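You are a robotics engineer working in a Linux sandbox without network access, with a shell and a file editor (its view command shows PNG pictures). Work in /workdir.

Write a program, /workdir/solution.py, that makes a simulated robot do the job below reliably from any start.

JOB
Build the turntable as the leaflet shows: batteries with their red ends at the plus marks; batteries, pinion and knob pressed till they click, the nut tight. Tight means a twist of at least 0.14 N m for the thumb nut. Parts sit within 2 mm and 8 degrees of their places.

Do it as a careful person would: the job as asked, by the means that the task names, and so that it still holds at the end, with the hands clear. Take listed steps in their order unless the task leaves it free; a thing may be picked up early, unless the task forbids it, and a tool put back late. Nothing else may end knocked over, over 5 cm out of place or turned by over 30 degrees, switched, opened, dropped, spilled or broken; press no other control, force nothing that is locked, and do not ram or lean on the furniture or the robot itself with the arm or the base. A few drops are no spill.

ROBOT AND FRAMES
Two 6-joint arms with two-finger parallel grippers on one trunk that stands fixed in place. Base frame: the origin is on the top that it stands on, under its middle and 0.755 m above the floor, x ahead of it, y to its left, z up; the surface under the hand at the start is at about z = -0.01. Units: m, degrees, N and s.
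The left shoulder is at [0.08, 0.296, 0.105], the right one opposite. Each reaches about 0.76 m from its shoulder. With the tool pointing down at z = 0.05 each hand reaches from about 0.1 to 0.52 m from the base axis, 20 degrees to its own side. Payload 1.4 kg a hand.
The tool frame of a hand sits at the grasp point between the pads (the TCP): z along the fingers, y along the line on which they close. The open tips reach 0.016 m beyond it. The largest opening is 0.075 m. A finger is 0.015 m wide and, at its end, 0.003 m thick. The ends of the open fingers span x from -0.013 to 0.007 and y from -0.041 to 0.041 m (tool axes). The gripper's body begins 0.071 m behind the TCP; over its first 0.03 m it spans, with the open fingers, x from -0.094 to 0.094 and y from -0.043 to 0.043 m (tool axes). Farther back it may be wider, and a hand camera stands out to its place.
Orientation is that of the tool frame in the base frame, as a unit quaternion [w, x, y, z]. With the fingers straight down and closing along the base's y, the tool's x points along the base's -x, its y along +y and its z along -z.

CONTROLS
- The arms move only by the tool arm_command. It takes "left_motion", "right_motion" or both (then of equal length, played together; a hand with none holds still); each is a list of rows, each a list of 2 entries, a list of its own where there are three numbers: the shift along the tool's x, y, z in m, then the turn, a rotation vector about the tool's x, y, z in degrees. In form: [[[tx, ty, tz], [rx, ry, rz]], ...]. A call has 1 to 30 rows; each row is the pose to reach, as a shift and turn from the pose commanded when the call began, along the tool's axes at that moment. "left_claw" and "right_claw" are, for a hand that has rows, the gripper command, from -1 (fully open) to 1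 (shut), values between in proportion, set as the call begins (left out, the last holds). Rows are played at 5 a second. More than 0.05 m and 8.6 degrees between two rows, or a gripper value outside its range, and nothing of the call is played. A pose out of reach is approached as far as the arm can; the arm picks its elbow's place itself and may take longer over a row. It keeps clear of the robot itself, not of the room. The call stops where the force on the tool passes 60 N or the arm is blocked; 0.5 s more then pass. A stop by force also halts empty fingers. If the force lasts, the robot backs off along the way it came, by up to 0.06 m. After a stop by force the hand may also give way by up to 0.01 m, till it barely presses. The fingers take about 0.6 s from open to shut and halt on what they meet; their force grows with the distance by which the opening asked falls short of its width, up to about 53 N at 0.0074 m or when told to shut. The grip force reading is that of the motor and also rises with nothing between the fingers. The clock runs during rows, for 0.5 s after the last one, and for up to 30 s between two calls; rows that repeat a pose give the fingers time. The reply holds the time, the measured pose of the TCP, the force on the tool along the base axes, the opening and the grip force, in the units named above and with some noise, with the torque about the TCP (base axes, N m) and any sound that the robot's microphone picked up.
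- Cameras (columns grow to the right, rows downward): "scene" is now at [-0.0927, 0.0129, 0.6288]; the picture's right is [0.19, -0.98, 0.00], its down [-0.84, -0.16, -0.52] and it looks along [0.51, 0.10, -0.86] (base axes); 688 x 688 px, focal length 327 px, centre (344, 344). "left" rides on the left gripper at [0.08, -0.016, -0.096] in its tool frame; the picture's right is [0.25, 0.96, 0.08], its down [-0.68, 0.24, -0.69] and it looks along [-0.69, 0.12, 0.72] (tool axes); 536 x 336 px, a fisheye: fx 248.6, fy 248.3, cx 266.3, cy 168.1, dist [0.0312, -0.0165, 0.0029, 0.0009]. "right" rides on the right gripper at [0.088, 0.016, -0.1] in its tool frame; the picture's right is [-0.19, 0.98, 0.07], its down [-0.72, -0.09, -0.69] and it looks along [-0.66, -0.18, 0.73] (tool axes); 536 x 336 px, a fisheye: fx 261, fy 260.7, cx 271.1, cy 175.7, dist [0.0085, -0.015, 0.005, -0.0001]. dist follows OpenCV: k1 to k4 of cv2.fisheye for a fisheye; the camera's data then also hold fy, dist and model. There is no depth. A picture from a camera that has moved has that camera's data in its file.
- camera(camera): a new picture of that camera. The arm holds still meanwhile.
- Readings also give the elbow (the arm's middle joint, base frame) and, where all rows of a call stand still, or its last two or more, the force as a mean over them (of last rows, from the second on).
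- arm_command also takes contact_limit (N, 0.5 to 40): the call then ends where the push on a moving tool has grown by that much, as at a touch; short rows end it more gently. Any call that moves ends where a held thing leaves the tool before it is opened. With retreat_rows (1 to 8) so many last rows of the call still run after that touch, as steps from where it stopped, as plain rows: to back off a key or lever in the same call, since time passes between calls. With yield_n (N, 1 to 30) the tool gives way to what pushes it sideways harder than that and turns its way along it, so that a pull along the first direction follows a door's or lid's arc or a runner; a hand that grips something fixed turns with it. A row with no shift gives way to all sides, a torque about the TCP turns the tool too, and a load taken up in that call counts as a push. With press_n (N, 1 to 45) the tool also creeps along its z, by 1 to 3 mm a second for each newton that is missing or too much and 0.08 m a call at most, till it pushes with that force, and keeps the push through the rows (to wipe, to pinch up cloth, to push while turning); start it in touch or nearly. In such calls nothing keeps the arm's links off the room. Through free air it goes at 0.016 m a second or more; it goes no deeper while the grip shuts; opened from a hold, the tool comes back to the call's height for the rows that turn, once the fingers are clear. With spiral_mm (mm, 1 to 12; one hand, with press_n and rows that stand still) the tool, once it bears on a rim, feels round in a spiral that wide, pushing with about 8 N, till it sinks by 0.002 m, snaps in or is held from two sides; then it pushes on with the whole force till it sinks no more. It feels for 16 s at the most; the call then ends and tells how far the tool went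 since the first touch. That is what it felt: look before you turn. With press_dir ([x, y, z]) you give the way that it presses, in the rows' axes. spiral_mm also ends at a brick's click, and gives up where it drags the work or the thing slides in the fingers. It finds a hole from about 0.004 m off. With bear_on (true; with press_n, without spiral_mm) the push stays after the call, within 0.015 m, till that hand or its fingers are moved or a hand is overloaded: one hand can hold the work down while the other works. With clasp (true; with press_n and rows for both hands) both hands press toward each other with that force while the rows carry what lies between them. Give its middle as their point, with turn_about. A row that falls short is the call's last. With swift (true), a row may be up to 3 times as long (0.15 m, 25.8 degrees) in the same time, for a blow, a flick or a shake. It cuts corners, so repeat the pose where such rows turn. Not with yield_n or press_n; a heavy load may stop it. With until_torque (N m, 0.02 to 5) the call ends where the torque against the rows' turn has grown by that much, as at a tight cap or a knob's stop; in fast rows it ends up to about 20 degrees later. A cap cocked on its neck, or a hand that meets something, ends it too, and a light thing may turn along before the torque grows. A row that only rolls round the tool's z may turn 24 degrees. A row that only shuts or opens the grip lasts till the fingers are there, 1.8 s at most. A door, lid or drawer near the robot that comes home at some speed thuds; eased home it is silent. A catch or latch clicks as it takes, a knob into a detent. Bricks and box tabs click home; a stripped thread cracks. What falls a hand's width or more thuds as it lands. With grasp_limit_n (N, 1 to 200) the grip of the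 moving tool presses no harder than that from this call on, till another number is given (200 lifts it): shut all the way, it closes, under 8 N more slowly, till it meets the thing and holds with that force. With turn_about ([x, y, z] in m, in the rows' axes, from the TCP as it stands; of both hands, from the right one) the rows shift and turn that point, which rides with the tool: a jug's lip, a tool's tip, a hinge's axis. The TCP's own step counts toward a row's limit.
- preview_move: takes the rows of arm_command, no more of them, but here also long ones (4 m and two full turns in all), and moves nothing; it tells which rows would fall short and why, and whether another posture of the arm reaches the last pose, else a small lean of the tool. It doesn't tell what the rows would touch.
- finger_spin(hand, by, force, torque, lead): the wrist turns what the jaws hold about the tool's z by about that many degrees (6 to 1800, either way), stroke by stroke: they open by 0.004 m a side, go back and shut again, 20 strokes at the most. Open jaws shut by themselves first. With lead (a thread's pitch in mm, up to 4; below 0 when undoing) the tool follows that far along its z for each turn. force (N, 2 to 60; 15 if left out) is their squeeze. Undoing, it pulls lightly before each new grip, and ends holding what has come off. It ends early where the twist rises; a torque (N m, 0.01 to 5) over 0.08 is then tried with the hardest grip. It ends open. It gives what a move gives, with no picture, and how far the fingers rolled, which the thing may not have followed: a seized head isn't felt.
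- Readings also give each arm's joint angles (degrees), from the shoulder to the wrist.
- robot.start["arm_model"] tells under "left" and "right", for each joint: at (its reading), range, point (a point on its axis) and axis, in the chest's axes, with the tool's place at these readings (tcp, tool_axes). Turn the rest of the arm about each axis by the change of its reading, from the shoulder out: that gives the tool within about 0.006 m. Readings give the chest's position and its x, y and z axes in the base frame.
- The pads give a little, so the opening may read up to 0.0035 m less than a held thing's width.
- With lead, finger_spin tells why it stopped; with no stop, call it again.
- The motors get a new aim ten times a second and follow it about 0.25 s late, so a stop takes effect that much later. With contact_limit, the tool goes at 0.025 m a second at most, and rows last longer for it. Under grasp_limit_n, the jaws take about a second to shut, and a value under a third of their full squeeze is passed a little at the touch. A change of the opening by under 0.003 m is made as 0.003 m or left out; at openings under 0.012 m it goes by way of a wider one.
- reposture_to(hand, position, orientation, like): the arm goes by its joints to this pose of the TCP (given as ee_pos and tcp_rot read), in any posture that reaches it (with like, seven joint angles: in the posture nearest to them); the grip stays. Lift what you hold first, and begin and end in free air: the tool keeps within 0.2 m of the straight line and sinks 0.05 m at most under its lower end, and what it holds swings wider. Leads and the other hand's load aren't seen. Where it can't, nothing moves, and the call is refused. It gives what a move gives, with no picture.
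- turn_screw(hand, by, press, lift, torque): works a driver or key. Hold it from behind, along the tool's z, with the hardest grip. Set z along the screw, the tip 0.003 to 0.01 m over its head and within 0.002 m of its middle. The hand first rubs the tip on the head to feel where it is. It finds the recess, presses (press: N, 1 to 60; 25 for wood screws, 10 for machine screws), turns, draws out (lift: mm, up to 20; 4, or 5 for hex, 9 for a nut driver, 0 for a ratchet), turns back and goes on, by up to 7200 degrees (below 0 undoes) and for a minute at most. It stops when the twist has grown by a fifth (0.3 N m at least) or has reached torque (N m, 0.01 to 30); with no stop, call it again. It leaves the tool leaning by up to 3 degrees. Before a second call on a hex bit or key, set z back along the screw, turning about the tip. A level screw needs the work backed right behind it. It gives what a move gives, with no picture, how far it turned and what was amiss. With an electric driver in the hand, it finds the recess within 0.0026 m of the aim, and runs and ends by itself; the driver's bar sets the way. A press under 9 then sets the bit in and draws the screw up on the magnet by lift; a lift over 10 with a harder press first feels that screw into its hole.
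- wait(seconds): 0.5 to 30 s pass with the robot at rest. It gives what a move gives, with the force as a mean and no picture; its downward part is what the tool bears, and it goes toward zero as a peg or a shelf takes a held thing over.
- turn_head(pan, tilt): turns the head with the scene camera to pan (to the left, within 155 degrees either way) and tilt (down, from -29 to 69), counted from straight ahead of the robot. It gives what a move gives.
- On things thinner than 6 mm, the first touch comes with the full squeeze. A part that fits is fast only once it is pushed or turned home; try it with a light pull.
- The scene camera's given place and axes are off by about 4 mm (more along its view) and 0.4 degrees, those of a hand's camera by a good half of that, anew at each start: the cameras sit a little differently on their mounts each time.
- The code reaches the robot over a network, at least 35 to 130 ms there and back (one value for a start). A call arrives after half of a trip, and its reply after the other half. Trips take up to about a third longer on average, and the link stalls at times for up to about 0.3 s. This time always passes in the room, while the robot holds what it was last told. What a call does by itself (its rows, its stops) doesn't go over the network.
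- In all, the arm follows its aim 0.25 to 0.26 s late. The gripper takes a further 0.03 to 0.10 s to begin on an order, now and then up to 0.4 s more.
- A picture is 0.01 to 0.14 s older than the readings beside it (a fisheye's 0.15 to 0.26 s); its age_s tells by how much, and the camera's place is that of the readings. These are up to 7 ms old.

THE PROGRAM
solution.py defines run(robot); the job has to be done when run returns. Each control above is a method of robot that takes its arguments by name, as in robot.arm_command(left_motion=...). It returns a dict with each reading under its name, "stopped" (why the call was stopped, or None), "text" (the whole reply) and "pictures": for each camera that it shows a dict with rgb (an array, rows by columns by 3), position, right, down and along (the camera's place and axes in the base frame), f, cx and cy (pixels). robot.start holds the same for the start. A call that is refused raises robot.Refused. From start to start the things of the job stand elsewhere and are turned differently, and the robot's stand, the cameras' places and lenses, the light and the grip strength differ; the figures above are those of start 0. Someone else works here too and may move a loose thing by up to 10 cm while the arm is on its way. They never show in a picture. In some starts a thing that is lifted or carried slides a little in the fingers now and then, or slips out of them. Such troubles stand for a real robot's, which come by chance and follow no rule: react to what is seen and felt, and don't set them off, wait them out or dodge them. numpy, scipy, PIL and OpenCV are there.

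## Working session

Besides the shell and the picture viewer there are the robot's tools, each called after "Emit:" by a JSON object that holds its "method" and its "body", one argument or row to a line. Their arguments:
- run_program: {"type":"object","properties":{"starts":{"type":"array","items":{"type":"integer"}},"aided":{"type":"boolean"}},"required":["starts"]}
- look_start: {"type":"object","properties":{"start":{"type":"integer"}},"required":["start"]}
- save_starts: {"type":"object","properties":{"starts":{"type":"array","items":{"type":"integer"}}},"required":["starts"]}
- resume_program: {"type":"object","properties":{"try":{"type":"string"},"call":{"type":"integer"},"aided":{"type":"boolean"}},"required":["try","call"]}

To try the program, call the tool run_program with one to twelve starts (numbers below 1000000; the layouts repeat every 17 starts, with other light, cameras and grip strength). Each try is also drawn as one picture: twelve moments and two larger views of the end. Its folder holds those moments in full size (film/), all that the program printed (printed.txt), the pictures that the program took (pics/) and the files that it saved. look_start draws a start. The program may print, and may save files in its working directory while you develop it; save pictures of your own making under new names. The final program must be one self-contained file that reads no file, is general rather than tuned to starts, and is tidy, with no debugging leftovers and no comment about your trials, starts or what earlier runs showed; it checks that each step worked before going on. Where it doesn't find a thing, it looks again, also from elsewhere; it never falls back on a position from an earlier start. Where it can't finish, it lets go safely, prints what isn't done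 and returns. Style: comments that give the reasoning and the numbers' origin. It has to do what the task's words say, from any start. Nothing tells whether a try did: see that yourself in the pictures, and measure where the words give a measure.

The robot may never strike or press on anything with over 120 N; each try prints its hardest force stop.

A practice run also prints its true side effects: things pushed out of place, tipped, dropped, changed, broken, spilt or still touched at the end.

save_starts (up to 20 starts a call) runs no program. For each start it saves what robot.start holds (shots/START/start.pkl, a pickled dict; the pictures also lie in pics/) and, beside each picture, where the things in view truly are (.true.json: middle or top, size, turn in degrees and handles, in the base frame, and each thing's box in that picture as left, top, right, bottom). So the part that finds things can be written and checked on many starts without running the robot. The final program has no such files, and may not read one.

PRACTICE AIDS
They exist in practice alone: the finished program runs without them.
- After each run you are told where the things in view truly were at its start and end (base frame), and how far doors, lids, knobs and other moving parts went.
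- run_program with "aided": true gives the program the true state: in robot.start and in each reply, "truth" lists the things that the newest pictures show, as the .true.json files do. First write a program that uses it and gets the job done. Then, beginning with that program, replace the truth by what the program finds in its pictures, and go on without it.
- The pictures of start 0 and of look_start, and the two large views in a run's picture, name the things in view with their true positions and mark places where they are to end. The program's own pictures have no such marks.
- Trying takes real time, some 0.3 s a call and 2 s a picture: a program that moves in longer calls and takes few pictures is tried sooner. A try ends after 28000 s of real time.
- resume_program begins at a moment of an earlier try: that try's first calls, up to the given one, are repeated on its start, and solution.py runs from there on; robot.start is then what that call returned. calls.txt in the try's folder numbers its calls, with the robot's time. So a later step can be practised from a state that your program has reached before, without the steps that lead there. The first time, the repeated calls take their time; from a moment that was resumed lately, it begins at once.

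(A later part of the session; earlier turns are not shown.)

```bash
cd /workdir && cat src/90_assemble* src/95_run*
```

```text
# ----------------------------------------------------------------------------
# Building parts in.
# ----------------------------------------------------------------------------

# Friction leaves the tool up to 2 mm off its command, depending on the way it came. Coming the
# same way each time makes that error the same, so it can be taken out. Rows: mm up and sideways.
STROKE = ((10, 0), (16, 0), (17, 4), (14, 2), (11, 0), (8, 0), (5, 0), (2.5, 0), (0, 0), (0, 0))
AIMS = np.mgrid[-4:4.1:0.25, -4:4.1:0.25].transpose(1, 2, 0)  # mm round where a seat is seen
PITCH = 1 * MM  # of the spindle's thread
TIGHT = 0.35  # N m: the 0.14 that is asked for, and on top twice the wrist's friction of 0.1


def see_housing(room, picture, slide=0):
    """Corrects the housing's pose, if the picture shows it well enough. Returns False if it should and doesn't."""
    doubt = spread(15, 3, 0.5, 5) if slide else spread(2, 2, 0.4, 0.4)
    before = room.housing.pose
    room.housing.pose = placed(turn(z=heading(before[:3, 0])), before[:3, 3])
    fit = sight(room, room.housing, picture, doubt, slide)
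    seen = fit.support > 0.55 and fit.count > 40
    log('housing', difference(before, fit.pose), round(fit.support, 2), fit.count)
    room.place(room.housing, fit.pose if seen else before)
    return seen or fit.count <= 40


def see_hole(arm, picture):
    """Turns the held platter's frame to its square hole. The hole mirrors what is below it, so only the
    edges' directions are used: with their angles taken four times, all of a square's sides agree."""
    patch = np.mgrid[-11:11:0.25, -11:11:0.25, PLATTER.top:PLATTER.top + 1].T[0] * MM
    edges = edge_field(picture.sample(picture.pixels(apply(arm.held.pose, patch))))[length(patch[..., :2]) < 11 * MM]
    spin = turn(z=np.angle((edges ** 2 / (abs(edges) + 1e-9)).sum(), deg=True) / 4)
    log('hole', heading(spin[:3, 0]), abs((edges ** 2 / (abs(edges) + 1e-9)).sum()) / abs(edges).sum(), heading((arm.held.pose @ spin)[:3, 0]) % 90); truth_of(arm.room, arm.held)
    arm.grip, arm.first_grip = arm.grip @ spin, arm.first_grip @ spin


class Fitting:
    """The work on one part, from when it is held over the housing till it sits."""

    def __init__(self, arm, seat):
        self.arm, self.seat, self.room, self.part = arm, seat, arm.room, arm.held
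        poses = self.room.housing.pose @ seat.pose @ spins_of(seat.pose)
        if seat.kind is PLATTER:
            # Its square hole has to meet the red gear's square.
            see_hole(arm, arm.look())
            gear, = (part for part in self.room.parts if part.kind is RED_GEAR)
            poses = placed(gear.pose, poses[0, :3, 3]) @ spins_of(gear.pose, square=True)
        # The nut is brought with the wrist turned back, ready to run it on.
        pose = best_release(arm, poses, SPARE_AT_SEAT, seat.headroom,
                            lambda tool: (seat.kind is NUT) * ((arm.links.joints(tool)[5] - 90) / 50) ** 2)
        self.target = placed(inverse(self.room.housing.pose) @ pose, seat.pose[:3, 3])

    def tool_at(self, height):
        """The tool's pose when the part's foot is this high (mm) in the housing, right over its seat."""
        return (self.room.housing.pose @ shift(z=(height - self.seat.place[2]) * MM) @ self.target
                @ inverse(self.arm.grip))

    def offset(self, height):
        """How far (mm) the part's foot is from that place, along the base's axes."""
        place = apply(self.room.housing.pose, np.r_[self.seat.place[:2], height] * MM)
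        return (apply(self.part.pose, self.seat.foot) - place) / MM

    def measure(self):
        """Sees the part and the housing in one picture, so that the arm's errors drop out."""
        picture = self.arm.look()
        see_housing(self.room, picture)
        see_load(self.arm, picture)
        return picture

    def arrive(self):
        """Comes in higher than the spindle, and makes sure that the housing is still there."""
        def high_above():
            return self.arm.links.raised(self.tool_at(self.seat.approach), max(95 - self.seat.approach, 22))

        self.arm.travel(high_above())
        picture = self.arm.look()
        see_load(self.arm, picture)
        if self.seat.kind is PLATTER:
            see_hole(self.arm, picture)
        if not (see_housing(self.room, picture) or see_housing(self.room, picture, slide=30)):
            raise Missing(self.room.housing)
        self.arm.settle(high_above(), 3)

    def stroke(self, move):
        end = shift(*move * MM) @ self.arm.pose
        sideways = unit(np.cross(UP, end[:3, 3] - self.arm.links.base))
        self.arm.play([shift(*(up * UP + aside * sideways) * MM) @ end for up, aside in STROKE])

    def enter(self, entry):
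        """Pecks lightly at the likeliest places, till the part sinks below this height."""
        arm, depth = self.arm, min(4, (entry - self.seat.place[2]) / 2)
        arm.settle(self.tool_at(entry + 17), 1.2)
        self.stroke(-self.offset(entry + 4))
        self.measure()
        log('PECK hover', self.offset(entry))
        aim, move, belief = np.zeros(2), -self.offset(entry - 2), 1 / (1 + length(AIMS) ** 2) ** 2
        for _ in range(20):
            self.stroke(move)
            lag = arm.sink(self.offset(entry - depth - 1)[2], 1.7)
            sight_line = unit(self.part.middle - self.measure().eye)
            height = self.offset(entry)[2]
            log('PECK', aim, self.offset(entry), round(lag, 1), arm.force); truth_of(self.room, self.part)
            if height < -depth or arm.clicked:
                return arm.lift(lag) if lag > 1 else None
            if lag >= 1.7 and height < 4:
                # It rests on the rim, whose height is known: that tells how far from the camera it is.
                self.part.pose = shift(*np.clip(-height, -2, 2) * MM * sight_line / sight_line[2]) @ self.part.pose
                arm.grip = arm.first_grip = inverse(arm.pose) @ self.part.pose
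                belief *= 1 - 0.7 * np.exp(-2 * length(AIMS - self.offset(entry)[:2]) ** 2)
            last, aim = aim, AIMS.reshape(-1, 2)[cv2.GaussianBlur(belief, (0, 0), 2).argmax()]
            # Landings scatter by a millimetre, so only part of each miss is made good.
            move = np.r_[aim - last + 0.6 * (last - self.offset(entry)[:2]), lag]
        raise Trouble(f"the {self.part.kind.name} doesn't find its seat")

    def wiggle(self, twist):
        """Goes once round a small circle, twisting to and fro, to get the part past a step or teeth."""
        start, foot = self.arm.pose, apply(self.part.pose, self.seat.foot)
        self.arm.play([shift(*3 * MM * point) @ about(foot, turn(z=twist * point[1])) @ start
                       for point in np.tile(circle(8), (2, 1))] + [start] * 2)

    def lower(self):
        """Lets the part slide down to its seat, and presses it home."""
        arm, seat = self.arm, self.seat
        height = seat.place[2]
        for _ in range(5):
            lag = arm.sink(self.offset(height - 4)[2], 3, lambda: -0.5 * self.offset(height)[:2])
            self.measure()
            log('LOWER', self.offset(height), round(lag, 1), arm.force); truth_of(self.room, self.part)
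            if seat.clicks or self.offset(height)[2] < 2.5:
                break
            self.wiggle(8)
        arm.lift(lag)
        if seat.clicks or seat.kind in (MOTOR, POST):
            arm.press(apply(arm.grip, seat.foot), 15, 70 if seat.clicks else 10)
            log('PRESS', arm.clicked)

    def push_home(self):
        """Presses on the part's top, in case that the fingers that held it have met the housing first."""
        arm, tips = self.arm, 16 * MM * UP
        top = apply(self.room.housing.pose, self.seat.place * MM)
        top[2] = apply(self.part.pose, self.part.kind.skin)[:, 2].max()
        arm.set_fingers(4, rows=4)  # so the fingertips straddle a round back or a shaft
        for height in (15, 5):
            arm.settle(placed(arm.pose, top + height * MM * UP) @ shift(*-tips), 1)
        arm.lift(arm.sink(12, 3))
        arm.press(tips, 15, 70)
        log('NOTE push_home', arm.clicked)
        arm.lift(30)
        arm.set_fingers(self.part.kind.width + SPARE)
        if not arm.clicked:
            raise Trouble(f"the {self.part.kind.name} doesn't click")

    def check(self):
        """Looks whether the part, let go of, sits where it should."""
        room, part, picture = self.room, self.part, self.arm.look()
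        see_housing(room, picture)
        part.pose = room.housing.pose @ self.target
        seated = sight(room, part, picture, part.spread(0.7, 1, 2, 3))
        free = sight(room, part, picture, part.spread(0.7, 5, 2, 3), slide=10)
        fit = free if free.support > seated.support + 0.05 and free.pose[2, 3] > seated.pose[2, 3] else seated
        part.pose = fit.pose
        log('SEAT', part.kind.name, self.offset(self.seat.place[2]), difference(room.housing.pose @ self.target, fit.pose)[3:], round(fit.support, 2), fit.count); truth_of(room, part); show('seat', room, part, fit.pose, picture)
        seen, low = fit.support > 0.35, self.offset(self.seat.place[2])[2] < 2.5
        if self.seat.filled and not (seen and low):
            raise Defeat(f"the {part.kind.name} is fast, but doesn't seem to sit right")
        if not seen:
            raise Missing(part)
        if not low:
            raise Trouble(f"the {part.kind.name} sits too high")
        self.note_seated(difference(room.housing.pose @ self.target, fit.pose)[5])

    def note_seated(self, spin=0.0):
        self.part.seat, self.seat.filled = self.target @ turn(z=spin), True
        self.room.place(self.room.housing, self.room.housing.pose)

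    def turn_nut(self, angle):
        """Turns the nut clockwise. The light grip slips before the thread could strip.
        Returns whether the nut has come to bear."""
        arm, start, centre = self.arm, self.arm.pose, self.room.housing.pose[:3, 3]
        rows = [about(centre, turn(z=-step)) @ shift(z=-PITCH * step / 360) @ start for step in steps(0, angle, 8)[1:]]
        return bool(arm.play(rows, until_torque=0.12))

    def tighten(self):
        """Twists the nut in small steps with the hardest grip. Returns whether it is tight."""
        arm, centre = self.arm, self.room.housing.pose[:3, 3]
        arm.set_fingers(0, rows=3, grasp_limit_n=200)
        twists = [0]
        while len(twists) < 16 and min(twists[-2:]) < TIGHT:
            # The last step is repeated in place, so that one noisy reading doesn't end it.
            arm.play([about(centre, turn(z=-0.7 * (twists[-1] < TIGHT))) @ arm.pose] * 3)
            twists.append(arm.moment[2])
        log('TIGHT', np.array(twists))
        return min(twists[-2:]) >= TIGHT

    def screw_down(self):
        arm, links = self.arm, self.arm.links

        def hold(yaw):
            # Fingertips 7 mm above the nut's seat hold it well from the thread's top to its end.
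            return placed(turn(z=yaw) @ DOWN, apply(self.room.housing.pose, (self.seat.place + 23 * UP) * MM))

        space = Space(arm)
        yaws = [links.yaw(hold(yaw)) for yaw in range(0, 360, 6) if space.cost(hold(yaw), 40) < 3]
        arm.sink(3, 2)
        # Lifting the nut now would lift the housing, so a stroke that fails is just followed by the next.
        for _ in range(30):
            with contextlib.suppress(Trouble):
                arm.set_fingers(0, rows=4, grasp_limit_n=15)
                if arm.width < NUT.width / 2:
                    break
                arm.held = self.part
                # 12 degrees are kept for tightening.
                bears = self.turn_nut(np.clip(links.yaw(arm.pose) - min(yaws) - 12, 8, 232))
                log('NUT', min(yaws), max(yaws), bears, arm.moment)
                if bears and self.tighten():
                    return self.note_seated()
            with contextlib.suppress(Trouble):
                arm.held = None
                arm.set_fingers(40, grasp_limit_n=200)
                arm.play([hold(yaw) for yaw in (*np.arange(links.yaw(arm.pose), max(yaws), 8), max(yaws))])
                see_housing(self.room, arm.look()); truth_of(self.room, self.part)
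                arm.settle(hold(max(yaws)), 1)
        else:
            raise Defeat("the nut doesn't get tight")
        arm.held = None
        arm.set_fingers(40, grasp_limit_n=200)
        raise Missing(self.part)

    def build_in(self):
        arm, seat = self.arm, self.seat
        self.arrive()
        arm.clicked = False
        try:
            for entry in sorted({seat.approach, seat.entry}, reverse=True):
                self.enter(entry)
            if seat.kind is NUT:
                self.screw_down()
            else:
                self.lower()
            let_go(arm, SPARE_AT_SEAT)
            if seat.clicks and not arm.clicked:
                self.push_home()
        finally:
            # A click is proof enough, whatever has gone wrong since.
            if seat.clicks and arm.clicked:
                self.note_seated()
        if not seat.clicks:
            self.check()


# ----------------------------------------------------------------------------
# The job.
# ----------------------------------------------------------------------------

# Parts of plain colours are looked for first, so that the dull ones aren't mistaken for them.
KIT = (RED_GEAR, BLUE_GEAR, YELLOW_GEAR, *[BATTERY] * 3, *[POST] * 4, KNOB, NUT, MOTOR, PINION)


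class Job:
    def __init__(self, robot):
        self.room = Room()
        self.arms = left, right = [Arm(robot, side, self.room) for side in ("left", "right")]
        left.other, right.other = right, left
        self.seats = leaflet_steps((1, 1, 1))  # those still to fill
        self.lost = []

    def prepare(self):
        room, arms = self.room, self.arms
        pictures = get_bearings(room, arms)
        arms.sort(key=lambda arm: length(arm.links.base - room.housing.middle))
        pictures += survey(room, arms)
        plus_sides = find_plus_sides(room, pictures)
        room.housing.kind = Kind("housing", housing_solids(plus_sides))
        self.seats = leaflet_steps(plus_sides)
        for kind in KIT:
            find(room, arms, kind, pictures)

    def free_hands(self):
        """After trouble: draws the hands back, and puts down what they still hold."""
        for arm in self.arms:
            if arm.held and arm.held.seat is not None:
                let_go(arm, SPARE_AT_SEAT)
            if arm.pose[2, 3] < 0.125:
                with contextlib.suppress(Trouble):
                    arm.lift(40)
            if arm.held:
                arm.set_fingers(0, rows=3)
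                if arm.holds(arm.held.kind):
                    put_down(arm, stopovers(self.room, self.arms, arm.held))
                else:
                    self.lost.append(arm.held)
                    arm.held = None

    def carry(self, seat):
        """Brings a part one leg nearer to its seat."""
        leg = next_leg(self.room, self.arms, seat)
        pick_up(leg)
        if leg.stop is not None:
            put_down(leg.arm, [leg.stop])
        elif ground_rises(self.room, leg.tool, leg.opening) > 1.5:
            # The ground has kept the fingers from a deep grip, and at the seat the part might twist out of it.
            put_down(leg.arm, stopovers(self.room, self.arms, leg.part))
        else:
            Fitting(leg.arm, seat).build_in()

    def fill(self, seat):
        troubled = False
        for _ in range(16):
            try:
                if troubled:
                    self.free_hands()
                while self.lost:
                    find_again(self.room, self.arms, self.lost[-1])
                    self.lost.pop()
                troubled = False
                if seat.filled:
                    return
                checkpoint(seat.kind.name, self)
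                self.carry(seat)
            except Trouble as trouble:
                print(f"Trying again, as {trouble}.")
                log('TROUBLE', trouble); on_trouble()
                troubled = True
                if isinstance(trouble, Missing):
                    self.lost.append(trouble.part)
        raise Defeat(f"the {seat.kind.name} doesn't get into its place")

    def build(self):
        while self.seats:
            self.fill(self.seats[0])
            seat = self.seats.pop(0)
            if seat.kind is PLATTER:
                # From now on it hides most of the housing, so its edges have to stand in.
                housing = self.room.housing
                housing.kind = Kind("housing", housing.kind.solids + platter_solids(seat.place[2]))
                self.room.parts = [part for part in self.room.parts if part.kind is not PLATTER]


def run(robot):
    job = Job(robot)
    try:
        job.prepare()
        job.build()
        print("The turntable is built.")
    except (Trouble, Defeat) as trouble:
        print(f"Stopped, as {trouble}. Not built in:", ", ".join(seat.kind.name for seat in job.seats))
        with contextlib.suppress(Trouble):
            job.free_hands()
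    for arm in job.arms:
        with contextlib.suppress(Trouble):
            arm.park()
```

```bash
cd /workdir && cat src/40_link* src/50_room*; cat dev/off.py dev/tp.py dev/fat dev/hook.py dev/ed.py
```

```text
# ----------------------------------------------------------------------------
# The arm's links, and the errors between its readings and where it truly is.
# ----------------------------------------------------------------------------

DOWN = turn(y=180)  # fingers straight down, closing along the base's y

# Link sizes as robot.start["arm_model"] gives them. The TCP lies 44 mm off the last axis.
UPPER_ARM = np.array([0, 0, 0.264])
FOREARM = np.array([0.245, 0, 0.060])
WRIST = np.array([0, 0, -0.074])
HAND = np.array([0.044, 0, 0.1662])
SHOULDER = np.array([0.02, 0, 0])
STIFFNESS = np.array([80, 80, 80, 10, 10, 10])  # N m per radian, measured by pressing on the table


class Linkage:
    """Kinematics of one arm. Joint angles are counted alike for both arms: the first,
    fifth and sixth from straight ahead, the others as the robot reads them."""

    # What may be wrong: six joint zeros (degrees), the sag of four joints (degrees per N m), the
    # hand's seat (mm, degrees) and the foot's place (mm). Means and spreads are measured by camera.
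    USUAL = np.r_[0, -0.9, 0, 0, 0, 0, 0.08, 0.05, 0.55, 0.1, 0, 0, -1.5, np.zeros(6)]
    SPREAD = np.r_[0.6, 0.7, 0.7, 2.2, 1.6, 2.5, 0.05, 0.07, 0.2, 0.5, 0.6, 0.6, 1.2, 0.25, 0.25, 0.25, 12, 6, 4]

    def __init__(self, side):
        self.base = np.array([0.06, 0.3 if side == "left" else -0.3, 0.105])
        self.errors = self.USUAL.copy()

    def frames(self, q):
        """Poses of the shoulder, the elbow, the wrist and the tool."""
        shoulder = shift(*self.base) @ turn(z=q[0]) @ shift(*SHOULDER)
        elbow = shoulder @ turn(y=q[1]) @ shift(*UPPER_ARM)
        wrist = elbow @ turn(y=q[2] - 90) @ shift(*FOREARM) @ turn(y=q[3] - 90)
        tool = wrist @ shift(*WRIST) @ turn(x=q[4]) @ turn(z=q[5]) @ DOWN @ shift(*HAND)
        return shoulder, elbow, wrist, tool

    def joints(self, tool):
        """The joint angles for a tool pose; out of reach, the elbow comes out straight."""
        centre = apply(tool, -HAND) - self.base
        swivel = heading(centre)
        back = turn(z=-swivel)
        m = (back @ tool @ DOWN)[:3, :3]
        pitch, roll, spin = np.degrees([np.arctan2(m[0, 2], m[2, 2]), -np.arcsin(np.clip(m[1, 2], -1, 1)),
                                        np.arctan2(m[1, 0], m[1, 1])])
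        wrist = apply(back, centre) - apply(turn(y=pitch), WRIST) - SHOULDER
        a, b = length(UPPER_ARM), length(FOREARM)
        bend = np.arccos(np.clip((wrist @ wrist - a * a - b * b) / (2 * a * b), -1, 1))
        lift = np.degrees(np.arctan2(wrist[0], wrist[2]) - np.arctan2(b * np.sin(bend), a + b * np.cos(bend)))
        elbow = np.degrees(bend + np.arctan2(FOREARM[2], FOREARM[0]))
        return np.array([swivel, lift, elbow, pitch - lift - elbow + 180, roll, spin])

    def yaw(self, tool):
        """The heading of an upright hand, counted on beyond half a turn."""
        return self.joints(tool)[[0, 5]].sum()

    def bones(self, tool):
        """Points along the arm's column, its upper arm, its forearm and its hand."""
        corners = [self.base * [1, 1, 0], *(frame[:3, 3] for frame in self.frames(self.joints(tool)))]
        return [np.linspace(a, b, 9) for a, b in zip(corners, corners[1:])]

    def upright(self, swivel, reach, height, yaw=0.0):
        """A pose with the fingers straight down, in polar coordinates round the arm's column."""
        return shift(*self.base[:2], height) @ turn(z=swivel) @ shift(reach) @ turn(z=yaw) @ DOWN

    def sweep(self, start, end, pace=1.0):
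        """Poses along a straight line in joint space; at full pace 35 mm or 8 degrees apart."""
        first, last = self.joints(start), self.joints(end)
        quarters = [self.frames(q)[3] for q in np.linspace(first, last, 5)]
        moves = np.array([difference(a, b) for a, b in zip(quarters, quarters[1:])])
        count = int(4 / pace * max(length(moves[:, :3]).max() / 35, length(moves[:, 3:]).max() / 8)) + 1
        return [self.frames(q)[3] for q in np.linspace(first, last, count + 1)[1:]]

    def slips(self, q, errors):
        """By how much the true joint angles exceed the readings q."""
        shoulder, elbow, wrist, tool = self.frames(q)
        flat = inverse(shoulder)
        elbow_x, wrist_x = (flat @ elbow)[0, 3], (flat @ wrist)[0, 3]
        hand = apply(flat @ tool, [-0.04, 0, -0.11])
        # Torques of rough weights: 12 N at the elbow, 10 N each at the wrist and the hand.
        torques = np.array([12 * elbow_x + 10 * (wrist_x + hand[0]), 10 * (wrist_x + hand[0] - 2 * elbow_x),
                            10 * (hand[0] - wrist_x), -10 * hand[1]])
        return errors[:6] + np.r_[0, errors[6:10] * torques, 0]

    def true_pose(self, reading, errors=None):
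        errors = self.errors if errors is None else errors
        q = self.joints(reading)
        return shift(*errors[16:] * MM) @ nudged(self.frames(q + self.slips(q, errors))[3], errors[10:16])

    def oddity(self, errors):
        """How unusual such errors are, in standard deviations. Straight ahead of the
        shoulder, the readings are set to give the fingertips' place within about 2 mm."""
        home = placed(DOWN, self.base + [0.24, 0, -0.055])
        return np.r_[(errors - self.USUAL) / self.SPREAD, difference(home, self.true_pose(home, errors))[:3] / 2]

    def reading(self, true_pose):
        """The reading at which the tool truly has this pose."""
        q = self.joints(shift(*-self.errors[16:] * MM) @ true_pose @ inverse(nudged(np.eye(4), self.errors[10:16])))
        return self.frames(q - self.slips(q - self.slips(q, self.errors), self.errors))[3]

    def slack(self, true_pose):
        """Degrees left to the nearest joint limit; the elbow is also kept from straightening."""
        q = self.joints(shift(*-self.errors[16:] * MM) @ true_pose) - self.errors[:6]
        return min(*(q - (-145, -60, 28, -86.5, -86, -116)), *((145, 115, 165, 86.5, 86, 116) - q))

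    def raised(self, tool, height):
        """The pose this much (mm) higher. Far out, the hand has to lean outward to get there.
        Close to its column it has to move outward, as soon as the fingers are clear of a part."""
        outward = (tool[:3, 3] - self.base) * [1, 1, 0]
        escape = np.clip(0.115 - length(outward), 0, 0.7 * max(0, height - 15) * MM)
        pose, axis = shift(*escape * unit(outward) + height * MM * UP) @ tool, unit(np.cross(outward, UP))
        leaning = [about(pose[:3, 3], turn(*axis * lean)) @ pose for lean in range(0, 31)]
        return next((each for each in leaning if self.slack(each) > min(2, self.slack(tool) - 1)), pose)

    def pushing(self, aim, tool, point, force):
        """The command, instead of this aim, at which a blocked tool pushes its point with this force."""
        q = self.joints(tool)
        levers = [apply(self.frames(q + 0.01 * axis)[3], point) - apply(tool, point) for axis in np.eye(6)]
        return self.frames(self.joints(aim) + np.degrees(np.array(levers) / np.radians(0.01) @ force / STIFFNESS))[3]


# ----------------------------------------------------------------------------
# What is known of the room.
# ----------------------------------------------------------------------------

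class Trouble(Exception):
    """A step didn't work."""


class Missing(Trouble):
    """A part has to be looked for again."""

    def __init__(self, part, what="isn't where it was"):
        super().__init__(f"the {part.kind.name} {what}")
        self.part = part


class Defeat(Exception):
    """The job can't be finished."""


class Part:
    """A part that has been seen."""

    def __init__(self, kind, pose):
        self.kind, self.pose = kind, pose
        self.seat = None  # its pose in the housing's frame, once it is built in
        self.visits = 0  # how often a hand has come for it

    @property
    def middle(self):
        return apply(self.pose, self.kind.middle)

    def spread(self, xy, z, tilt, spin):
        return spread(xy, z, tilt, spin, self.pose, self.kind.middle)


class Room:
    def __init__(self):
        self.board = Part(BOARD, np.eye(4))
        self.housing = None
        self.parts = [self.board, Part(FEET, np.eye(4))]  # the housing will be one of them, too
        self.missed = []  # places where a part was thought to be, and wasn't
        self.failed = []  # tool poses with which a part was to be picked up, and wasn't

    @property
    def level(self):
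        return self.board.pose[2, 3]

    def on_board(self, points):
        """Points' x and y in the board's frame, in mm."""
        return np.moveaxis(apply(inverse(self.board.pose), points), -1, 0)[:2] / MM

    def ground(self, points):
        """The height of the board or the bare table below these points."""
        return self.level - BOARD_THICKNESS * MM * ~board_covers(*self.on_board(points))

    def is_flat_under(self, part):
        return np.ptp(self.ground(part.middle + part.kind.reach * circle(12))) == 0

    def sunk(self, part):
        """How deep a part's pose puts it into the ground. The board's edge is known to within 6 mm."""
        skin = apply(part.pose, part.kind.skin)
        return (self.ground(skin[:, None] + 6 * MM * circle(4)).min(1) - skin[:, 2]).max()

    def wall_gaps(self, points):
        x, y = self.on_board(points)
        return np.minimum(BACK_WALL - x, SIDE_WALLS - abs(y)) * MM

    def is_open(self, points):
        """Whether a part can lie there: on the table, within the walls, and not under the leaflet."""
        x, y = self.on_board(points)
        return (x > TABLE_EDGE) & (self.wall_gaps(points) > 0) & ((x < LEAFLET_FOOT[0]) | (y < LEAFLET_FOOT[1]))

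    def place(self, part, pose):
        part.pose = pose
        for other in self.parts:
            if other.seat is not None:
                other.pose = self.housing.pose @ other.seat

    def loose(self, kind):
        return [part for part in self.parts if part.kind is kind and part.seat is None]

    def beside(self, part):
        """Solids and poses of the other parts, which may hide this one or stand behind it."""
        return [(other.kind.solids, other.pose) for other in self.parts if other is not part
                and length(part.middle - other.middle) < part.kind.reach + other.kind.reach + 0.05]

    def points(self, without=None):
        """Points on everything that stands on the table."""
        return np.vstack([apply(self.board.pose, LEAFLET),
                          *(apply(part.pose, part.kind.skin) for part in self.parts if part is not without)])
# offline helpers
import sys;sys.path.insert(0,'/workdir/dev')
import lib
from lib import *
class _S: log=open('/tmp/off.log','w',buffering=1);n=0;truth=None
lib.SPY=_S
def load(d,ck=None):
    f=sorted(glob.glob(d+'/ck*.pkl'),key=lambda f:int(f.split('ck')[-1][:-4]))[-1] if ck is None else f'{d}/ck{ck}.pkl'
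    st=pickle.load(open(f,'rb'));sh=shots(d+'/shots.pk');T={}
    for s in sh:
        for t in s['truth'] or []:
            k=(t['name'],)+tuple(np.round(t['centre'],3))
            if not any(o[0]==k[0] and length(np.array(o[1:])-k[1:])<.005 for o in T): T[k]=t
    A={a.side:a for a in st['arms']}
    for a in st['arms']: a.rest=a.lookout(40 if a.side=='left' else 0)
    return st,A,sh,list(T.values())
def named(T,n): return [t for t in T if t['name']==n]
def true_housing(T):
    h=named(T,'turntable housing')[0];l=named(T,'turntable leaflet')[0]
    yaw=heading(np.array(l['centre'])-h['centre'])-heading([.125,.3195])
    return shift(*h['centre'][:2],h['foot_top_z'][0])@turn(z=yaw)
def true_board(T): return true_housing(T)@shift(.05,-.043)
def dirs(n): return sorted(glob.glob(f'/workdir/runs/{n}_*'),key=lambda d:int(d.split('start')[1]))
def survey_data(d):
    st,A,sh,T=load(d);room=st['room'];room.parts=[room.board,Part(FEET,np.eye(4))]+[p for p in room.parts if p.kind.name in('housing','platter')]
    return st,A,room,T,[A[s['cam']].develop(s,s['read'][s['cam']+'_gripper_width']*1e3) for s in sh[2:]]
class Replay:
    """feeds recorded pictures back, for the steps up to the survey's end"""
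def rebuild(d):
    """calibration from the recorded shots of a run"""
    sh=shots(d+'/shots.pk');room=Room();arms=[]
    class R: start=None
    for side in('left','right'):
        s=[s for s in sh if s['cam']==side][0];R.start=dict(s['read'],pictures={side:s});a=Arm(R,side,room);arms.append(a)
        a.look=lambda a=a,s=s:a.develop(s,a.width);calibrate_mount(a);del a.look;a.robot=None
    arms[0].other,arms[1].other=arms[::-1];A={a.side:a for a in arms}
    S=[(A[s['cam']],s) for s in sh[2:16]];find_board(room,developed(S))
    for a in arms: balance_colours(a,developed(S,a))
    room.housing=find_big(room,HOUSING,developed(S));platter=find_big(room,PLATTER,developed(S));room.parts+=[room.housing,platter];sg=[]
    for i,s in enumerate(sh[16:38]):
        arm=A[s['cam']];part=platter if 10<=i<18 else room.housing;arm.reading=camera_pose(s)@inverse(arm.given_mount)
        fit=sight(room,part,arm.develop(s,75),spread(30,30,6,10),slide=40)
        if fit.support>.6 and fit.count>60:
            sg.append((arm,arm.reading,part,inverse(arm.pose)@fit.pose,np.linalg.inv(np.linalg.cholesky(fit.doubt+spread(1,1,.2,.2)))));solve_links(arms,sg)
    room.board.pose[2,3]=room.housing.pose[2,3];find_board(room,developed(S))
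    pickle.dump(dict(arms=arms,room=room),open(d+'/ck999.pkl','wb'))
def survey_set(d):
    """room with only the big parts, arms, truth and the pictures up to the survey's end"""
    d='/workdir/runs/'+d;f=sorted(glob.glob(d+'/ck*.pkl'),key=lambda f:int(f.split('ck')[-1][:-4]))
    st=pickle.load(open(f[0],'rb'));n=int(f[0].split('ck')[-1][:-4])
    if isinstance(st,dict): st=pickle.load(open(f[-1],'rb'));n=9999
    else:
        st=dict(room=st.room,arms=st.arms)
        for l in open(d+'/log.txt'):
            if l.startswith('  #'): n=int(l.split()[0][1:])
            if l.startswith('redness'): break
    sh=[s for s in shots(d+'/shots.pk') if s['n']<=n];T={}
    for s in sh:
        for t in s['truth'] or []:
            k=(t['name'],)+tuple(np.round(t['centre'],3))
            if not any(o[0]==k[0] and length(np.array(o[1:])-k[1:])<.005 for o in T): T[k]=t
    A={a.side:a for a in st['arms']};room=st['room']
    for a in st['arms']: a.rest=a.lookout(40 if a.side=='left' else 0)
    room.parts=[room.board,Part(FEET,np.eye(4))]+[p for p in room.parts if p.kind.name in('housing','platter')]
    return st,room,list(T.values()),[A[s['cam']].develop(s,s['read'][s['cam']+'_gripper_width']*1e3) for s in sh[2:]]
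import sys;sys.path.insert(0,'/workdir/dev')
from off import *
for d in sys.argv[1:]:
    f=sorted(glob.glob(f'/workdir/runs/{d}/ck*.pkl'),key=lambda f:int(f.split('ck')[-1][:-4]))[0] if 'ck' not in d else '/workdir/runs/'+d
    job=pickle.load(open(f,'rb'));room=job.room;arms=job.arms;t0=time.time();o=[];N=[0]
    for a in arms:
        a.reading=a.links.reading(a.rest)
        def spare(t,w,a=a,sp=Space(a)): N[0]+=1;return min(16,sp.arm_gaps(t,w)[0]*1e3+8)
        a.spare=spare
    for seat in job.seats:
        s=seat.kind.name[:4].upper()
        for i in range(4):
            t1=time.time()
            try: g=next_leg(room,arms,seat)
            except Trouble as e: s+=' FAIL';part=room.loose(seat.kind)[0];s+=str((part.middle*1e3).round());break
            part=g.part;t=g.tool;w=g.opening;c=Space(g.arm,part).cost(t,w);r=ground_rises(room,t,w)
            s+=f' {g.arm.side[0]}{angle_between(t[:3,2],-part.pose[:3,2]):.0f}'+(f'(c{c:.0f} t{angle_between(t[:3,2],-UP):.0f} r{np.degrees(np.arcsin(t[2,1])):.0f} w{w:.0f} g{r:.0f})' if c>2 or t[2,2]>-.99 or r>.5 else '')+(f'[{time.time()-t1:.0f}s]' if time.time()-t1>4 else '')
            if g.stop is None: break
            part.pose=g.stop
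        part.seat=seat.pose;room.place(room.housing,room.housing.pose)
        if s[4:] not in(' l0',' l90'): o.append(s)
    print(d,int(d.split('/')[0].split('start')[1])%17,round(time.time()-t0),N,'; '.join(o),flush=True)
#!/bin/bash
# self-contained build with the logging harness
cd /workdir; (for f in src/*.py; do cat $f; echo; done; sed 's/^Kind.__reduce__.*//;s/^_ki=.*//' dev/hook.py; cat <<'P'
import types
_m=types.ModuleType('lib');sys.modules['lib']=_m
for _k,_v in list(globals().items()):
    if isinstance(_v,(type,types.FunctionType)) and _v.__module__==Job.__module__: _v.__module__='lib' if _v is not Job else _v.__module__;setattr(_m,_k,_v)
Job.__module__='lib'
Kind.__reduce__=lambda s:(_kind,(s.name,)) if KINDS_BY_NAME[s.name] is s else (Kind,(s.name,s.solids,s.width,s.top,s.depth))
def spy(robot,n=0):
    global SPY
    SPY=Spy(robot,n);return SPY
P
echo "def run(robot): dev_run(robot,$1)") > solution.py
# dev harness: logging, call counting, checkpoints
import sys,pickle,time,os
np.set_printoptions(precision=2,suppress=True,linewidth=220)
_KNOWN=('t:','left_','right_','chest','left joints','right joints','head pan')
class Spy:
    def __init__(s,robot,n=0):
        s.r=robot;s.start=robot.start;s.Refused=robot.Refused;s.n=n;s.truth=robot.start.get('truth');s.log=open('log.txt','w',buffering=1);s.t=0;s.last=robot.start;s.shots=open('shots.pk','wb')
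    def __getattr__(s,name):
        f=getattr(s.r,name)
        def call(**kw):
            d=f(**kw);s.n+=1
            if name=='camera':
                s.truth=d.get('truth');p=dict(d['pictures'][kw['camera']]);p.update(cam=kw['camera'],n=s.n,truth=s.truth,read={k:v for k,v in s.last.items() if k not in('pictures','truth','text')});pickle.dump(p,s.shots);s.shots.flush()
                print(f'  #{s.n} camera {kw["camera"]}',file=s.log);return d
            if name=='preview_move': print(f'  #{s.n} preview',d['text'].replace('\n',' | ')[:300],file=s.log);return d
            s.last=d;s.t=d['t']
            side=kw.get('hand') or ('right' if 'right_motion' in kw else 'left');rows=kw.get(side+'_motion')
            o={k.replace(side+'_',''):(round(v,2) if isinstance(v,float) else np.round(v,2).tolist() if isinstance(v,list) else v) for k,v in kw.items() if 'motion' not in k}
            extra=' | '.join(l for l in d['text'].split('\n') if l and not l.startswith(_KNOWN) and not l.startswith('truth'))
            print(f'  #{s.n} t{d["t"]} {side[0]} {name if not rows else len(rows)}',np.round(np.array(rows[-1][0])*1e3,1) if rows else '',o or '','->',np.array(d[side+'_ee_pos'])*1e3,'F',d[side+'_wrist_force'],'w',round(d[side+'_gripper_width']*1e3,1),d[side+'_gripper_force'],d['stopped'] or '',extra[:400],file=s.log)
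            return d
        return call
def log(*a): print(*a,file=SPY.log)
def true_pose_of(t,kind):
    if kind is BATTERY: return shift(*t['centre'])@turn(z=t['yaw'])@turn(y=90)@shift(z=-.025)
    h={'motor':32,'pinion':12,'blue gear':14,'yellow gear':14,'red gear':17.5,'ball post':45.5,'platter':22,'speed knob':16,'thumb nut':15}[kind.name]
    return shift(*t['centre'])@turn(z=t['yaw'])@shift(z=-h/2e3)
def overlay(name,pic,bodies,others=(),centre=None,half=70,size=560):
    pts=[Outline(pic,b[0],b[1],[*others,*[c for c in bodies if c is not b]]).pixels for b in bodies]
    c=pic.pixels(np.array(centre));k=size/(2*half);M=np.array([[k,0,size/2-k*c[0]],[0,k,size/2-k*c[1]]])
    im=np.clip(cv2.warpAffine(pic.smooth,M,(size,size),flags=cv2.INTER_CUBIC)*255,0,255).astype(np.uint8)
    for px,col in zip(pts,[(0,255,0),(255,0,255),(0,255,255),(255,255,0)]*9):
        for p in px: cv2.circle(im,tuple(((p*k+M[:,2])*16).astype(int).tolist()),12,col,-1,cv2.LINE_AA,4)
    im=np.ascontiguousarray(im[::-1,::-1]);cv2.putText(im,f'{SPY.n} {name}',(3,14),0,.5,(255,255,0),1)
    cv2.imwrite(f'o{SPY.n:04d}_{name.replace(" ","_")}.jpg',im[...,::-1])
def checkpoint(tag,job):
    for a in job.arms: a.robot=None
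    pickle.dump(job,open(f'ck{SPY.n}.pkl','wb'))
    for a in job.arms: a.robot=SPY
    log('CHECKPOINT',tag,SPY.n,'t',SPY.t,'cpu',round(time.process_time()),time.strftime('%H:%M:%S'))
    if len(job.seats)<=OPT.get('left',-1): raise Halt('enough')
OPT={}
class Halt(Exception): pass
def on_trouble():
    OPT['troubles']=OPT.get('troubles',99)-1
    if OPT['troubles']<0: raise Halt('troubles')
def show(name,room,part,pose,pic):
    h=room.housing
    overlay(name+' '+part.kind.name,pic,[(part.kind.solids,pose)]+([(h.kind.solids,h.pose)] if length(pose[:2,3]-h.pose[:2,3])<.14 else []),[pic.hand,*[b for b in room.beside(part) if b[0] is not h.kind.solids]],apply(pose,part.kind.middle),240 if part.kind is PLATTER else 70)
def truth_of(room,part):
    c=[t for t in SPY.truth or [] if t['name']==part.kind.name]
    if c:
        t=min(c,key=lambda t:length(t['centre']-part.middle));h=[t for t in SPY.truth if t['name']=='turntable housing'];rel=''
        if h and length(np.array(t['centre'][:2])-h[0]['centre'][:2])<.15:
            y=heading(room.housing.pose[:3,0]);rel=apply(inverse(shift(*h[0]['centre'][:2],h[0]['foot_top_z'][0])@turn(z=y)),[*t['centre'][:2],t['foot_top_z'][0]])*1e3
        log('TRUTH',t['name'],t['centre'],t['yaw'],t['tilt'],'belief-true',((part.middle-t['centre'])*1e3).round(1),'foot in housing',rel)
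def dev_run(robot,ck=None,**opt):
    import traceback
    OPT.update(opt)
    try:
        if ck:
            r=spy(robot,int(ck.split('ck')[-1][:-4]));job=pickle.load(open('/workdir/runs/'+ck,'rb'))
            for a in job.arms: a.robot=r;a.note(r.start)
            if 'fix' in opt: opt['fix'](job)
        else:
            job=Job(spy(robot));job.prepare()
        job.build();log('BUILT');print('built')
        for a in job.arms: a.park()
    except Exception as e:
        log(traceback.format_exc());print('ended',repr(e))
KINDS_BY_NAME={k.name:k for k in list(globals().values()) if isinstance(k,Kind)}
def _kind(n): return KINDS_BY_NAME[n]
Kind.__reduce__=lambda s:(_kind,(s.name,)) if KINDS_BY_NAME[s.name] is s else (Kind,(s.name,s.solids,s.width,s.top,s.depth))

def _block_state(s,d):
    s.__dict__.update(d);s.bounds=np.r_[s.planes,np.c_[np.eye(3),-s.high],np.c_[-np.eye(3),s.low]]
Block.__setstate__=_block_state
Tube.mirrors=Block.mirrors=False
_ki=Kind.__init__;Kind.__init__=lambda s,*a:_ki(s,*a[:5]);Room.missed=[];Room.failed=[]
Part.visits=0;Seat.filled=False
def no_press():
    p=Arm.press
    Arm.press=lambda s,point,least,most: None if s.held and most>10 else p(s,point,least,most)
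def sub(f,a,b):
    f=f if '/' in f else [g for g in __import__('glob').glob('/workdir/src/*.py') if f in g][0]
    s=open(f).read();assert a in s,(f,a);open(f,'w').write(s.replace(a,b))
def between(f,a,b,new):
    f=f if '/' in f else [g for g in __import__('glob').glob('/workdir/src/*.py') if f in g][0]
    s=open(f).read();i=s.index(a);j=s.index(b,i+1) if b else len(s);open(f,'w').write(s[:i]+new+s[j:])
```

```bash
cd /workdir && ls runs/052_start67/ck*; dev/lg 052_start67 358 385 220; echo; dev/lg 052_start36 218 240 200
```

```text
runs/052_start67/ck136.pkl
runs/052_start67/ck165.pkl
runs/052_start67/ck209.pkl
runs/052_start67/ck238.pkl
runs/052_start67/ck288.pkl
runs/052_start67/ck316.pkl
runs/052_start67/ck360.pkl
runs/052_start67/ck366.pkl
runs/052_start67/ck367.pkl
runs/052_start67/ck368.pkl
runs/052_start67/ck369.pkl
runs/052_start67/ck370.pkl
runs/052_start67/ck371.pkl
 #358 t562.2 l 4 [10.2 -5.4 -16. ] -> [228.5 177.1 46.3] F [0.2, 0.2, -0.1] w 4.4 0.1 
NOTE push_home True
 #359 t563.4 l 3 [1.5 -4.2 -29.8] -> [226.6 179.5 76.6] F [0.6, -0.3, -1.7] w 4.4 0.0 
 #360 t564.5 l 2 [0. 0. 0.] {'claw': 0.25} -> [227.3 179. 76.9] F [0.0, -0.1, -0.2] w 28.1 0.0 
CHECKPOINT motor 360 t 564.5 cpu 112 10:03:38
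 #361 t569.9 l 20 [248.2 -36.7 -54.3] {'claw': -0.01} -> [212.7 423.2 146.5] F [1.1, 1.1, 0.5] w 38.5 0.1 
 #362 preview every row is in reach
plan motor [124.32 -139.78 12.05] 1 2.3 [[124.0, -140.0, -4.0], (0, 0.0, 18.0), [337.0, 218.0, 12.0]]
first grasp 0.1 z [0. -0. -1.] y [0.85 0.52 0. ] 38
 #363 t577.8 l 30 [370.9 -382.3 49.6] {'claw': -0.01} -> [172.3 -105.5 105.4] F [-3.4, 8.2, -3.0] w 38.5 0.2 
 #364 t578.6 l 1 [-0.9 -4. 0.7] {'claw': -0.01} -> [171.6 -109.3 103.5] F [-0.7, 2.9, -0.6] w 38.5 0.1 
loose motor [-2.24 -4.23 1.04] [-0.01 0.01 -0.11] 0.9 72 mark 0.76
way 0.5 0
way 0.2 0
TROUBLE there is no free way for the hand
 #366 t580.9 l 4 [-2.5 0. -38.8] -> [171.2 -110.6 138.7] F [0.1, -2.2, -0.5] w 38.5 0.0 
CHECKPOINT motor 366 t 580.9 cpu 114 10:03:50
 #367 preview every row is in reach
plan motor [122.09 -144. 13.1 ] 1 2.5 [[122.0, -144.0, -3.0], (0, 0.0, 18.0), [337.0, 218.0, 12.0]]
first grasp 0.2 z [-0. -0. -1.] y [0.07 1. -0. ] 38
way 0.5 0
way 0.2 0
TROUBLE there is no free way for the hand
CHECKPOINT motor 367 t 580.9 cpu 119 10:03:55
 #368 preview every row is in reach
plan motor [122.09 -144. 13.1 ] 1 2.6 [[122.0, -144.0, -3.0], (0, 0.0, 18.0), [337.0, 218.0, 12.0]]
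first grasp 0.4 z [-0. -0. -1.] y [-0.24 0.97 -0. ] 38
way 0.5 0
way 0.2 0
TROUBLE there is no free way for the hand
CHECKPOINT motor 368 t 580.9 cpu 124 10:04:02
 #369 preview every row is in reach
plan motor [122.09 -144. 13.1 ] 1 2.9 [[122.0, -144.0, -3.0], (0, 0.0, 18.0), [337.0, 218.0, 12.0]]
first grasp 0.6 z [-0. -0. -1.] y [-0.53 0.85 -0. ] 38
way 0.5 0
way 0.2 0
TROUBLE there is no free way for the hand
CHECKPOINT motor 369 t 580.9 cpu 130 10:04:11
 #370 preview every row is in reach
plan motor [122.09 -144. 13.1 ] 1 3.3 [[122.0, -144.0, -3.0], (0, 0.0, 18.0), [337.0, 218.0, 12.0]]
first grasp 1.0 z [-0. -0. -1.] y [0.85 0.53 -0. ] 38
way 0.5 0
way 0.2 0
TROUBLE there is no free way for the hand
CHECKPOINT motor 370 t 580.9 cpu 134 10:04:20
 #371 preview every row is in reach
plan motor [122.09 -144. 13.1 ] 1 3.5 [[122.0, -144.0, -3.0], (0, 0.0, 18.0), [337.0, 218.0, 12.0]]
first grasp 1.2 z [-0. -0. -1.] y [0.07 1. -0. ] 38
way 0.5 0
way 0.2 0
TROUBLE there is no free way for the hand
CHECKPOINT motor 371 t 580.9 cpu 139 10:04:28
 #372 preview every row is in reach
plan motor [122.09 -144. 13.1 ] 1 3.6 [[122.0, -144.0, -3.0], (0, 0.0, 18.0), [337.0, 218.0, 12.0]]
first grasp 1.4 z [-0. -0. -1.] y [-0.24 0.97 -0. ] 38
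way 0.5 0
way 0.2 0
TROUBLE there is no free way for the hand
Traceback (most recent call last):
 File "solution.py", line 2338, in fill
 self.carry(seat)
 ~~~~~~~~~~^^^^^^
 File "solution.py", line 2316, in carry
 pick_up(leg)
 ~~~~~~~^^^^^
 File "solution.py", line 1961, in pick_up
 tool = reach_for(leg)
 File "solution.py", line 1928, in reach_for
 arm.travel(above(60) if side_view is None else side_view, leg.opening)
 ~~~~~~~~~~^^^^^^^^^^^^^^^^^^^^^^^^^^^^^^^^^^^^^^^^^^^^^^^^^^^^^^^^^^^^
 File "solution.py", line 1166, in travel
 self.fly(target, width)
 ~~~~~~~~^^^^^^^^^^^^^^^
 File "solution.py", line 1175, in fly
 raise Trouble("there is no free way for the hand")
lib.Trouble: there is no free way for the hand

During handling of the above exception, another exception occurred:

Traceback (most recent call last):
 File "solution.py", line 2438, in dev_run
 job.build();log('BUILT');print('built')
 ~~~~~~~~~^^
 File "solution.py", line 2349, in build
 self.fill(self.seats[0])
 ~~~~~~~~~^^^^^^^^^^^^^^^
 File "solution.py", line 2341, in fill
 log('TROUBLE', trouble); on_trouble()
 ~~~~~~~~~~^^
 File "solution.py", line 2417, in on_trouble
 if OPT['troubles']<0: raise Halt('troubles')
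 ^^^^^^^^^^^^^^^^^^^^^^
lib.Halt: troubles


NOTE refit 0.67 0.92
loose battery [-0.77 -0.43 5.06] [-0.36 -0.16 0.07] 0.92 99 mark 0.86
cramp 0.0 0.0 7.0
 #219 t416.3 l 2 [-1.6 1.1 8.5] -> [135.2 -110.2 41.1] F [0.3, -1.9, 0.6] w 27.5 0.0 
 #220 t417.3 l 2 [-0.6 -1.3 0.2] -> [134.5 -109.9 39. ] F [-1.0, 3.8, -0.8] w 27.5 0.1 
 #221 t418.3 l 2 [-1.3 -1.6 -1.9] -> [137. -112.4 43.1] F [-0.5, 2.3, -1.6] w 27.5 0.1 
 #222 t419.4 l 3 [1. 1.4 20.7] -> [137.1 -112.6 25.9] F [0.0, -0.2, 0.5] w 27.5 0.0 
 #223 t420.4 l 2 [1.2 1.4 7.6] -> [136.1 -111.3 17.7] F [1.1, 0.0, 2.3] w 27.5 0.0 
at grasp [-1.6 0.43 1.39 -0.01 -0.24 -0.5 ] 0.0
 #225 t422.3 l 5 [0. 0. 0.] {'claw': 1.0} -> [136.5 -111.5 17.8] F [-0.1, 0.3, 0.2] w 13.2 51.0 
 #226 t423.8 l 5 [0.7 -0.5 -50. ] -> [137.2 -109.6 59.7] F [0.1, 0.5, -0.9] w 13.2 51.2 
slid? 0.76 102 [-2. -0.22 -0.67 -0.26 2.73 -0. ]
load battery [24.78 -0. 9.1 ] [-1. -0. 0.01] [-0.28 -0. -0.12 0.1 0.4 0. ] 0.71 103
release 3.1 [-40.59 -13.97 139.05 50.65 3.97 -44.8 ]
way 0.5 0
way 0.2 0
TROUBLE there is no free way for the hand
 #228 t431.0 l 4 [0.6 0.2 -40. ] -> [138.8 -111. 104.4] F [1.2, -2.3, -0.7] w 13.2 51.4 
 #229 t432.2 l 3 [0. 0. 0.] {'claw': 1.0} -> [138.1 -111.2 104.2] F [-0.9, 2.4, -1.2] w 13.2 50.7 
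release 0.1 [-44.16 54.95 49.77 74.92 -0.01 -0.74]
way 0.5 0
way 0.2 0
TROUBLE there is no free way for the hand
 #230 t436.3 l 4 [0.4 -0.6 -40.2] -> [138.1 -111.1 141.1] F [1.2, -1.7, 0.5] w 13.2 51.0 
 #231 t437.4 l 3 [0. 0. 0.] {'claw': 1.0} -> [138.1 -111.1 141.1] F [1.0, -1.8, 0.3] w 13.2 50.9 
release 0.1 [-44.16 54.95 49.77 74.92 -0.01 -0.74]
 #232 t440.9 l 12 [-241.3 99.7 72.9] -> [374.9 -11.1 65.9] F [2.5, -4.1, 1.2] w 13.2 51.1 
load battery [24.73 0.06 9.24] [-1. -0. 0.01] [-0.14 0.06 -0.07 0.1 0.38 -0. ] 0.76 103
 #234 t442.1 l 3 [1.9 3.5 29.5] -> [374.8 -10.5 36.6] F [-2.1, 3.5, -0.3] w 13.2 50.5 
 #235 t443.1 l 2 [0.1 2.1 15.5] -> [376.1 -8.4 16.5] F [2.7, -2.5, -0.9] w 13.2 50.9 
 #236 t444.1 l 2 [-0. 0. 2.5] -> [376. -7.7 14.6] F [0.7, -1.0, 1.9] w 13.2 51.0 
 #237 t445.1 l 2 [-0. 0. 2.5] -> [376. -7.9 14.5] F [1.6, -2.6, 3.4] w 13.2 51.4 
 #238 t446.0 l 2 [-0. -0.1 -3. ] -> [376.1 -7.6 14.8] F [1.5, -1.6, -0.3] w 13.2 51.2 
down [0.21 1.59 3.8 ]
 #239 t447.4 l 3 [0. 0. 0.] {'claw': 0.25} -> [375.8 -7.5 13.9] F [1.9, -2.5, 2.3] w 28.1 0.1 
 #240 t448.8 l 4 [-0.2 -1. -45. ] -> [376.1 -7.4 57.8] F [-1.0, 0.2, -1.5] w 28.1 0.0 
```

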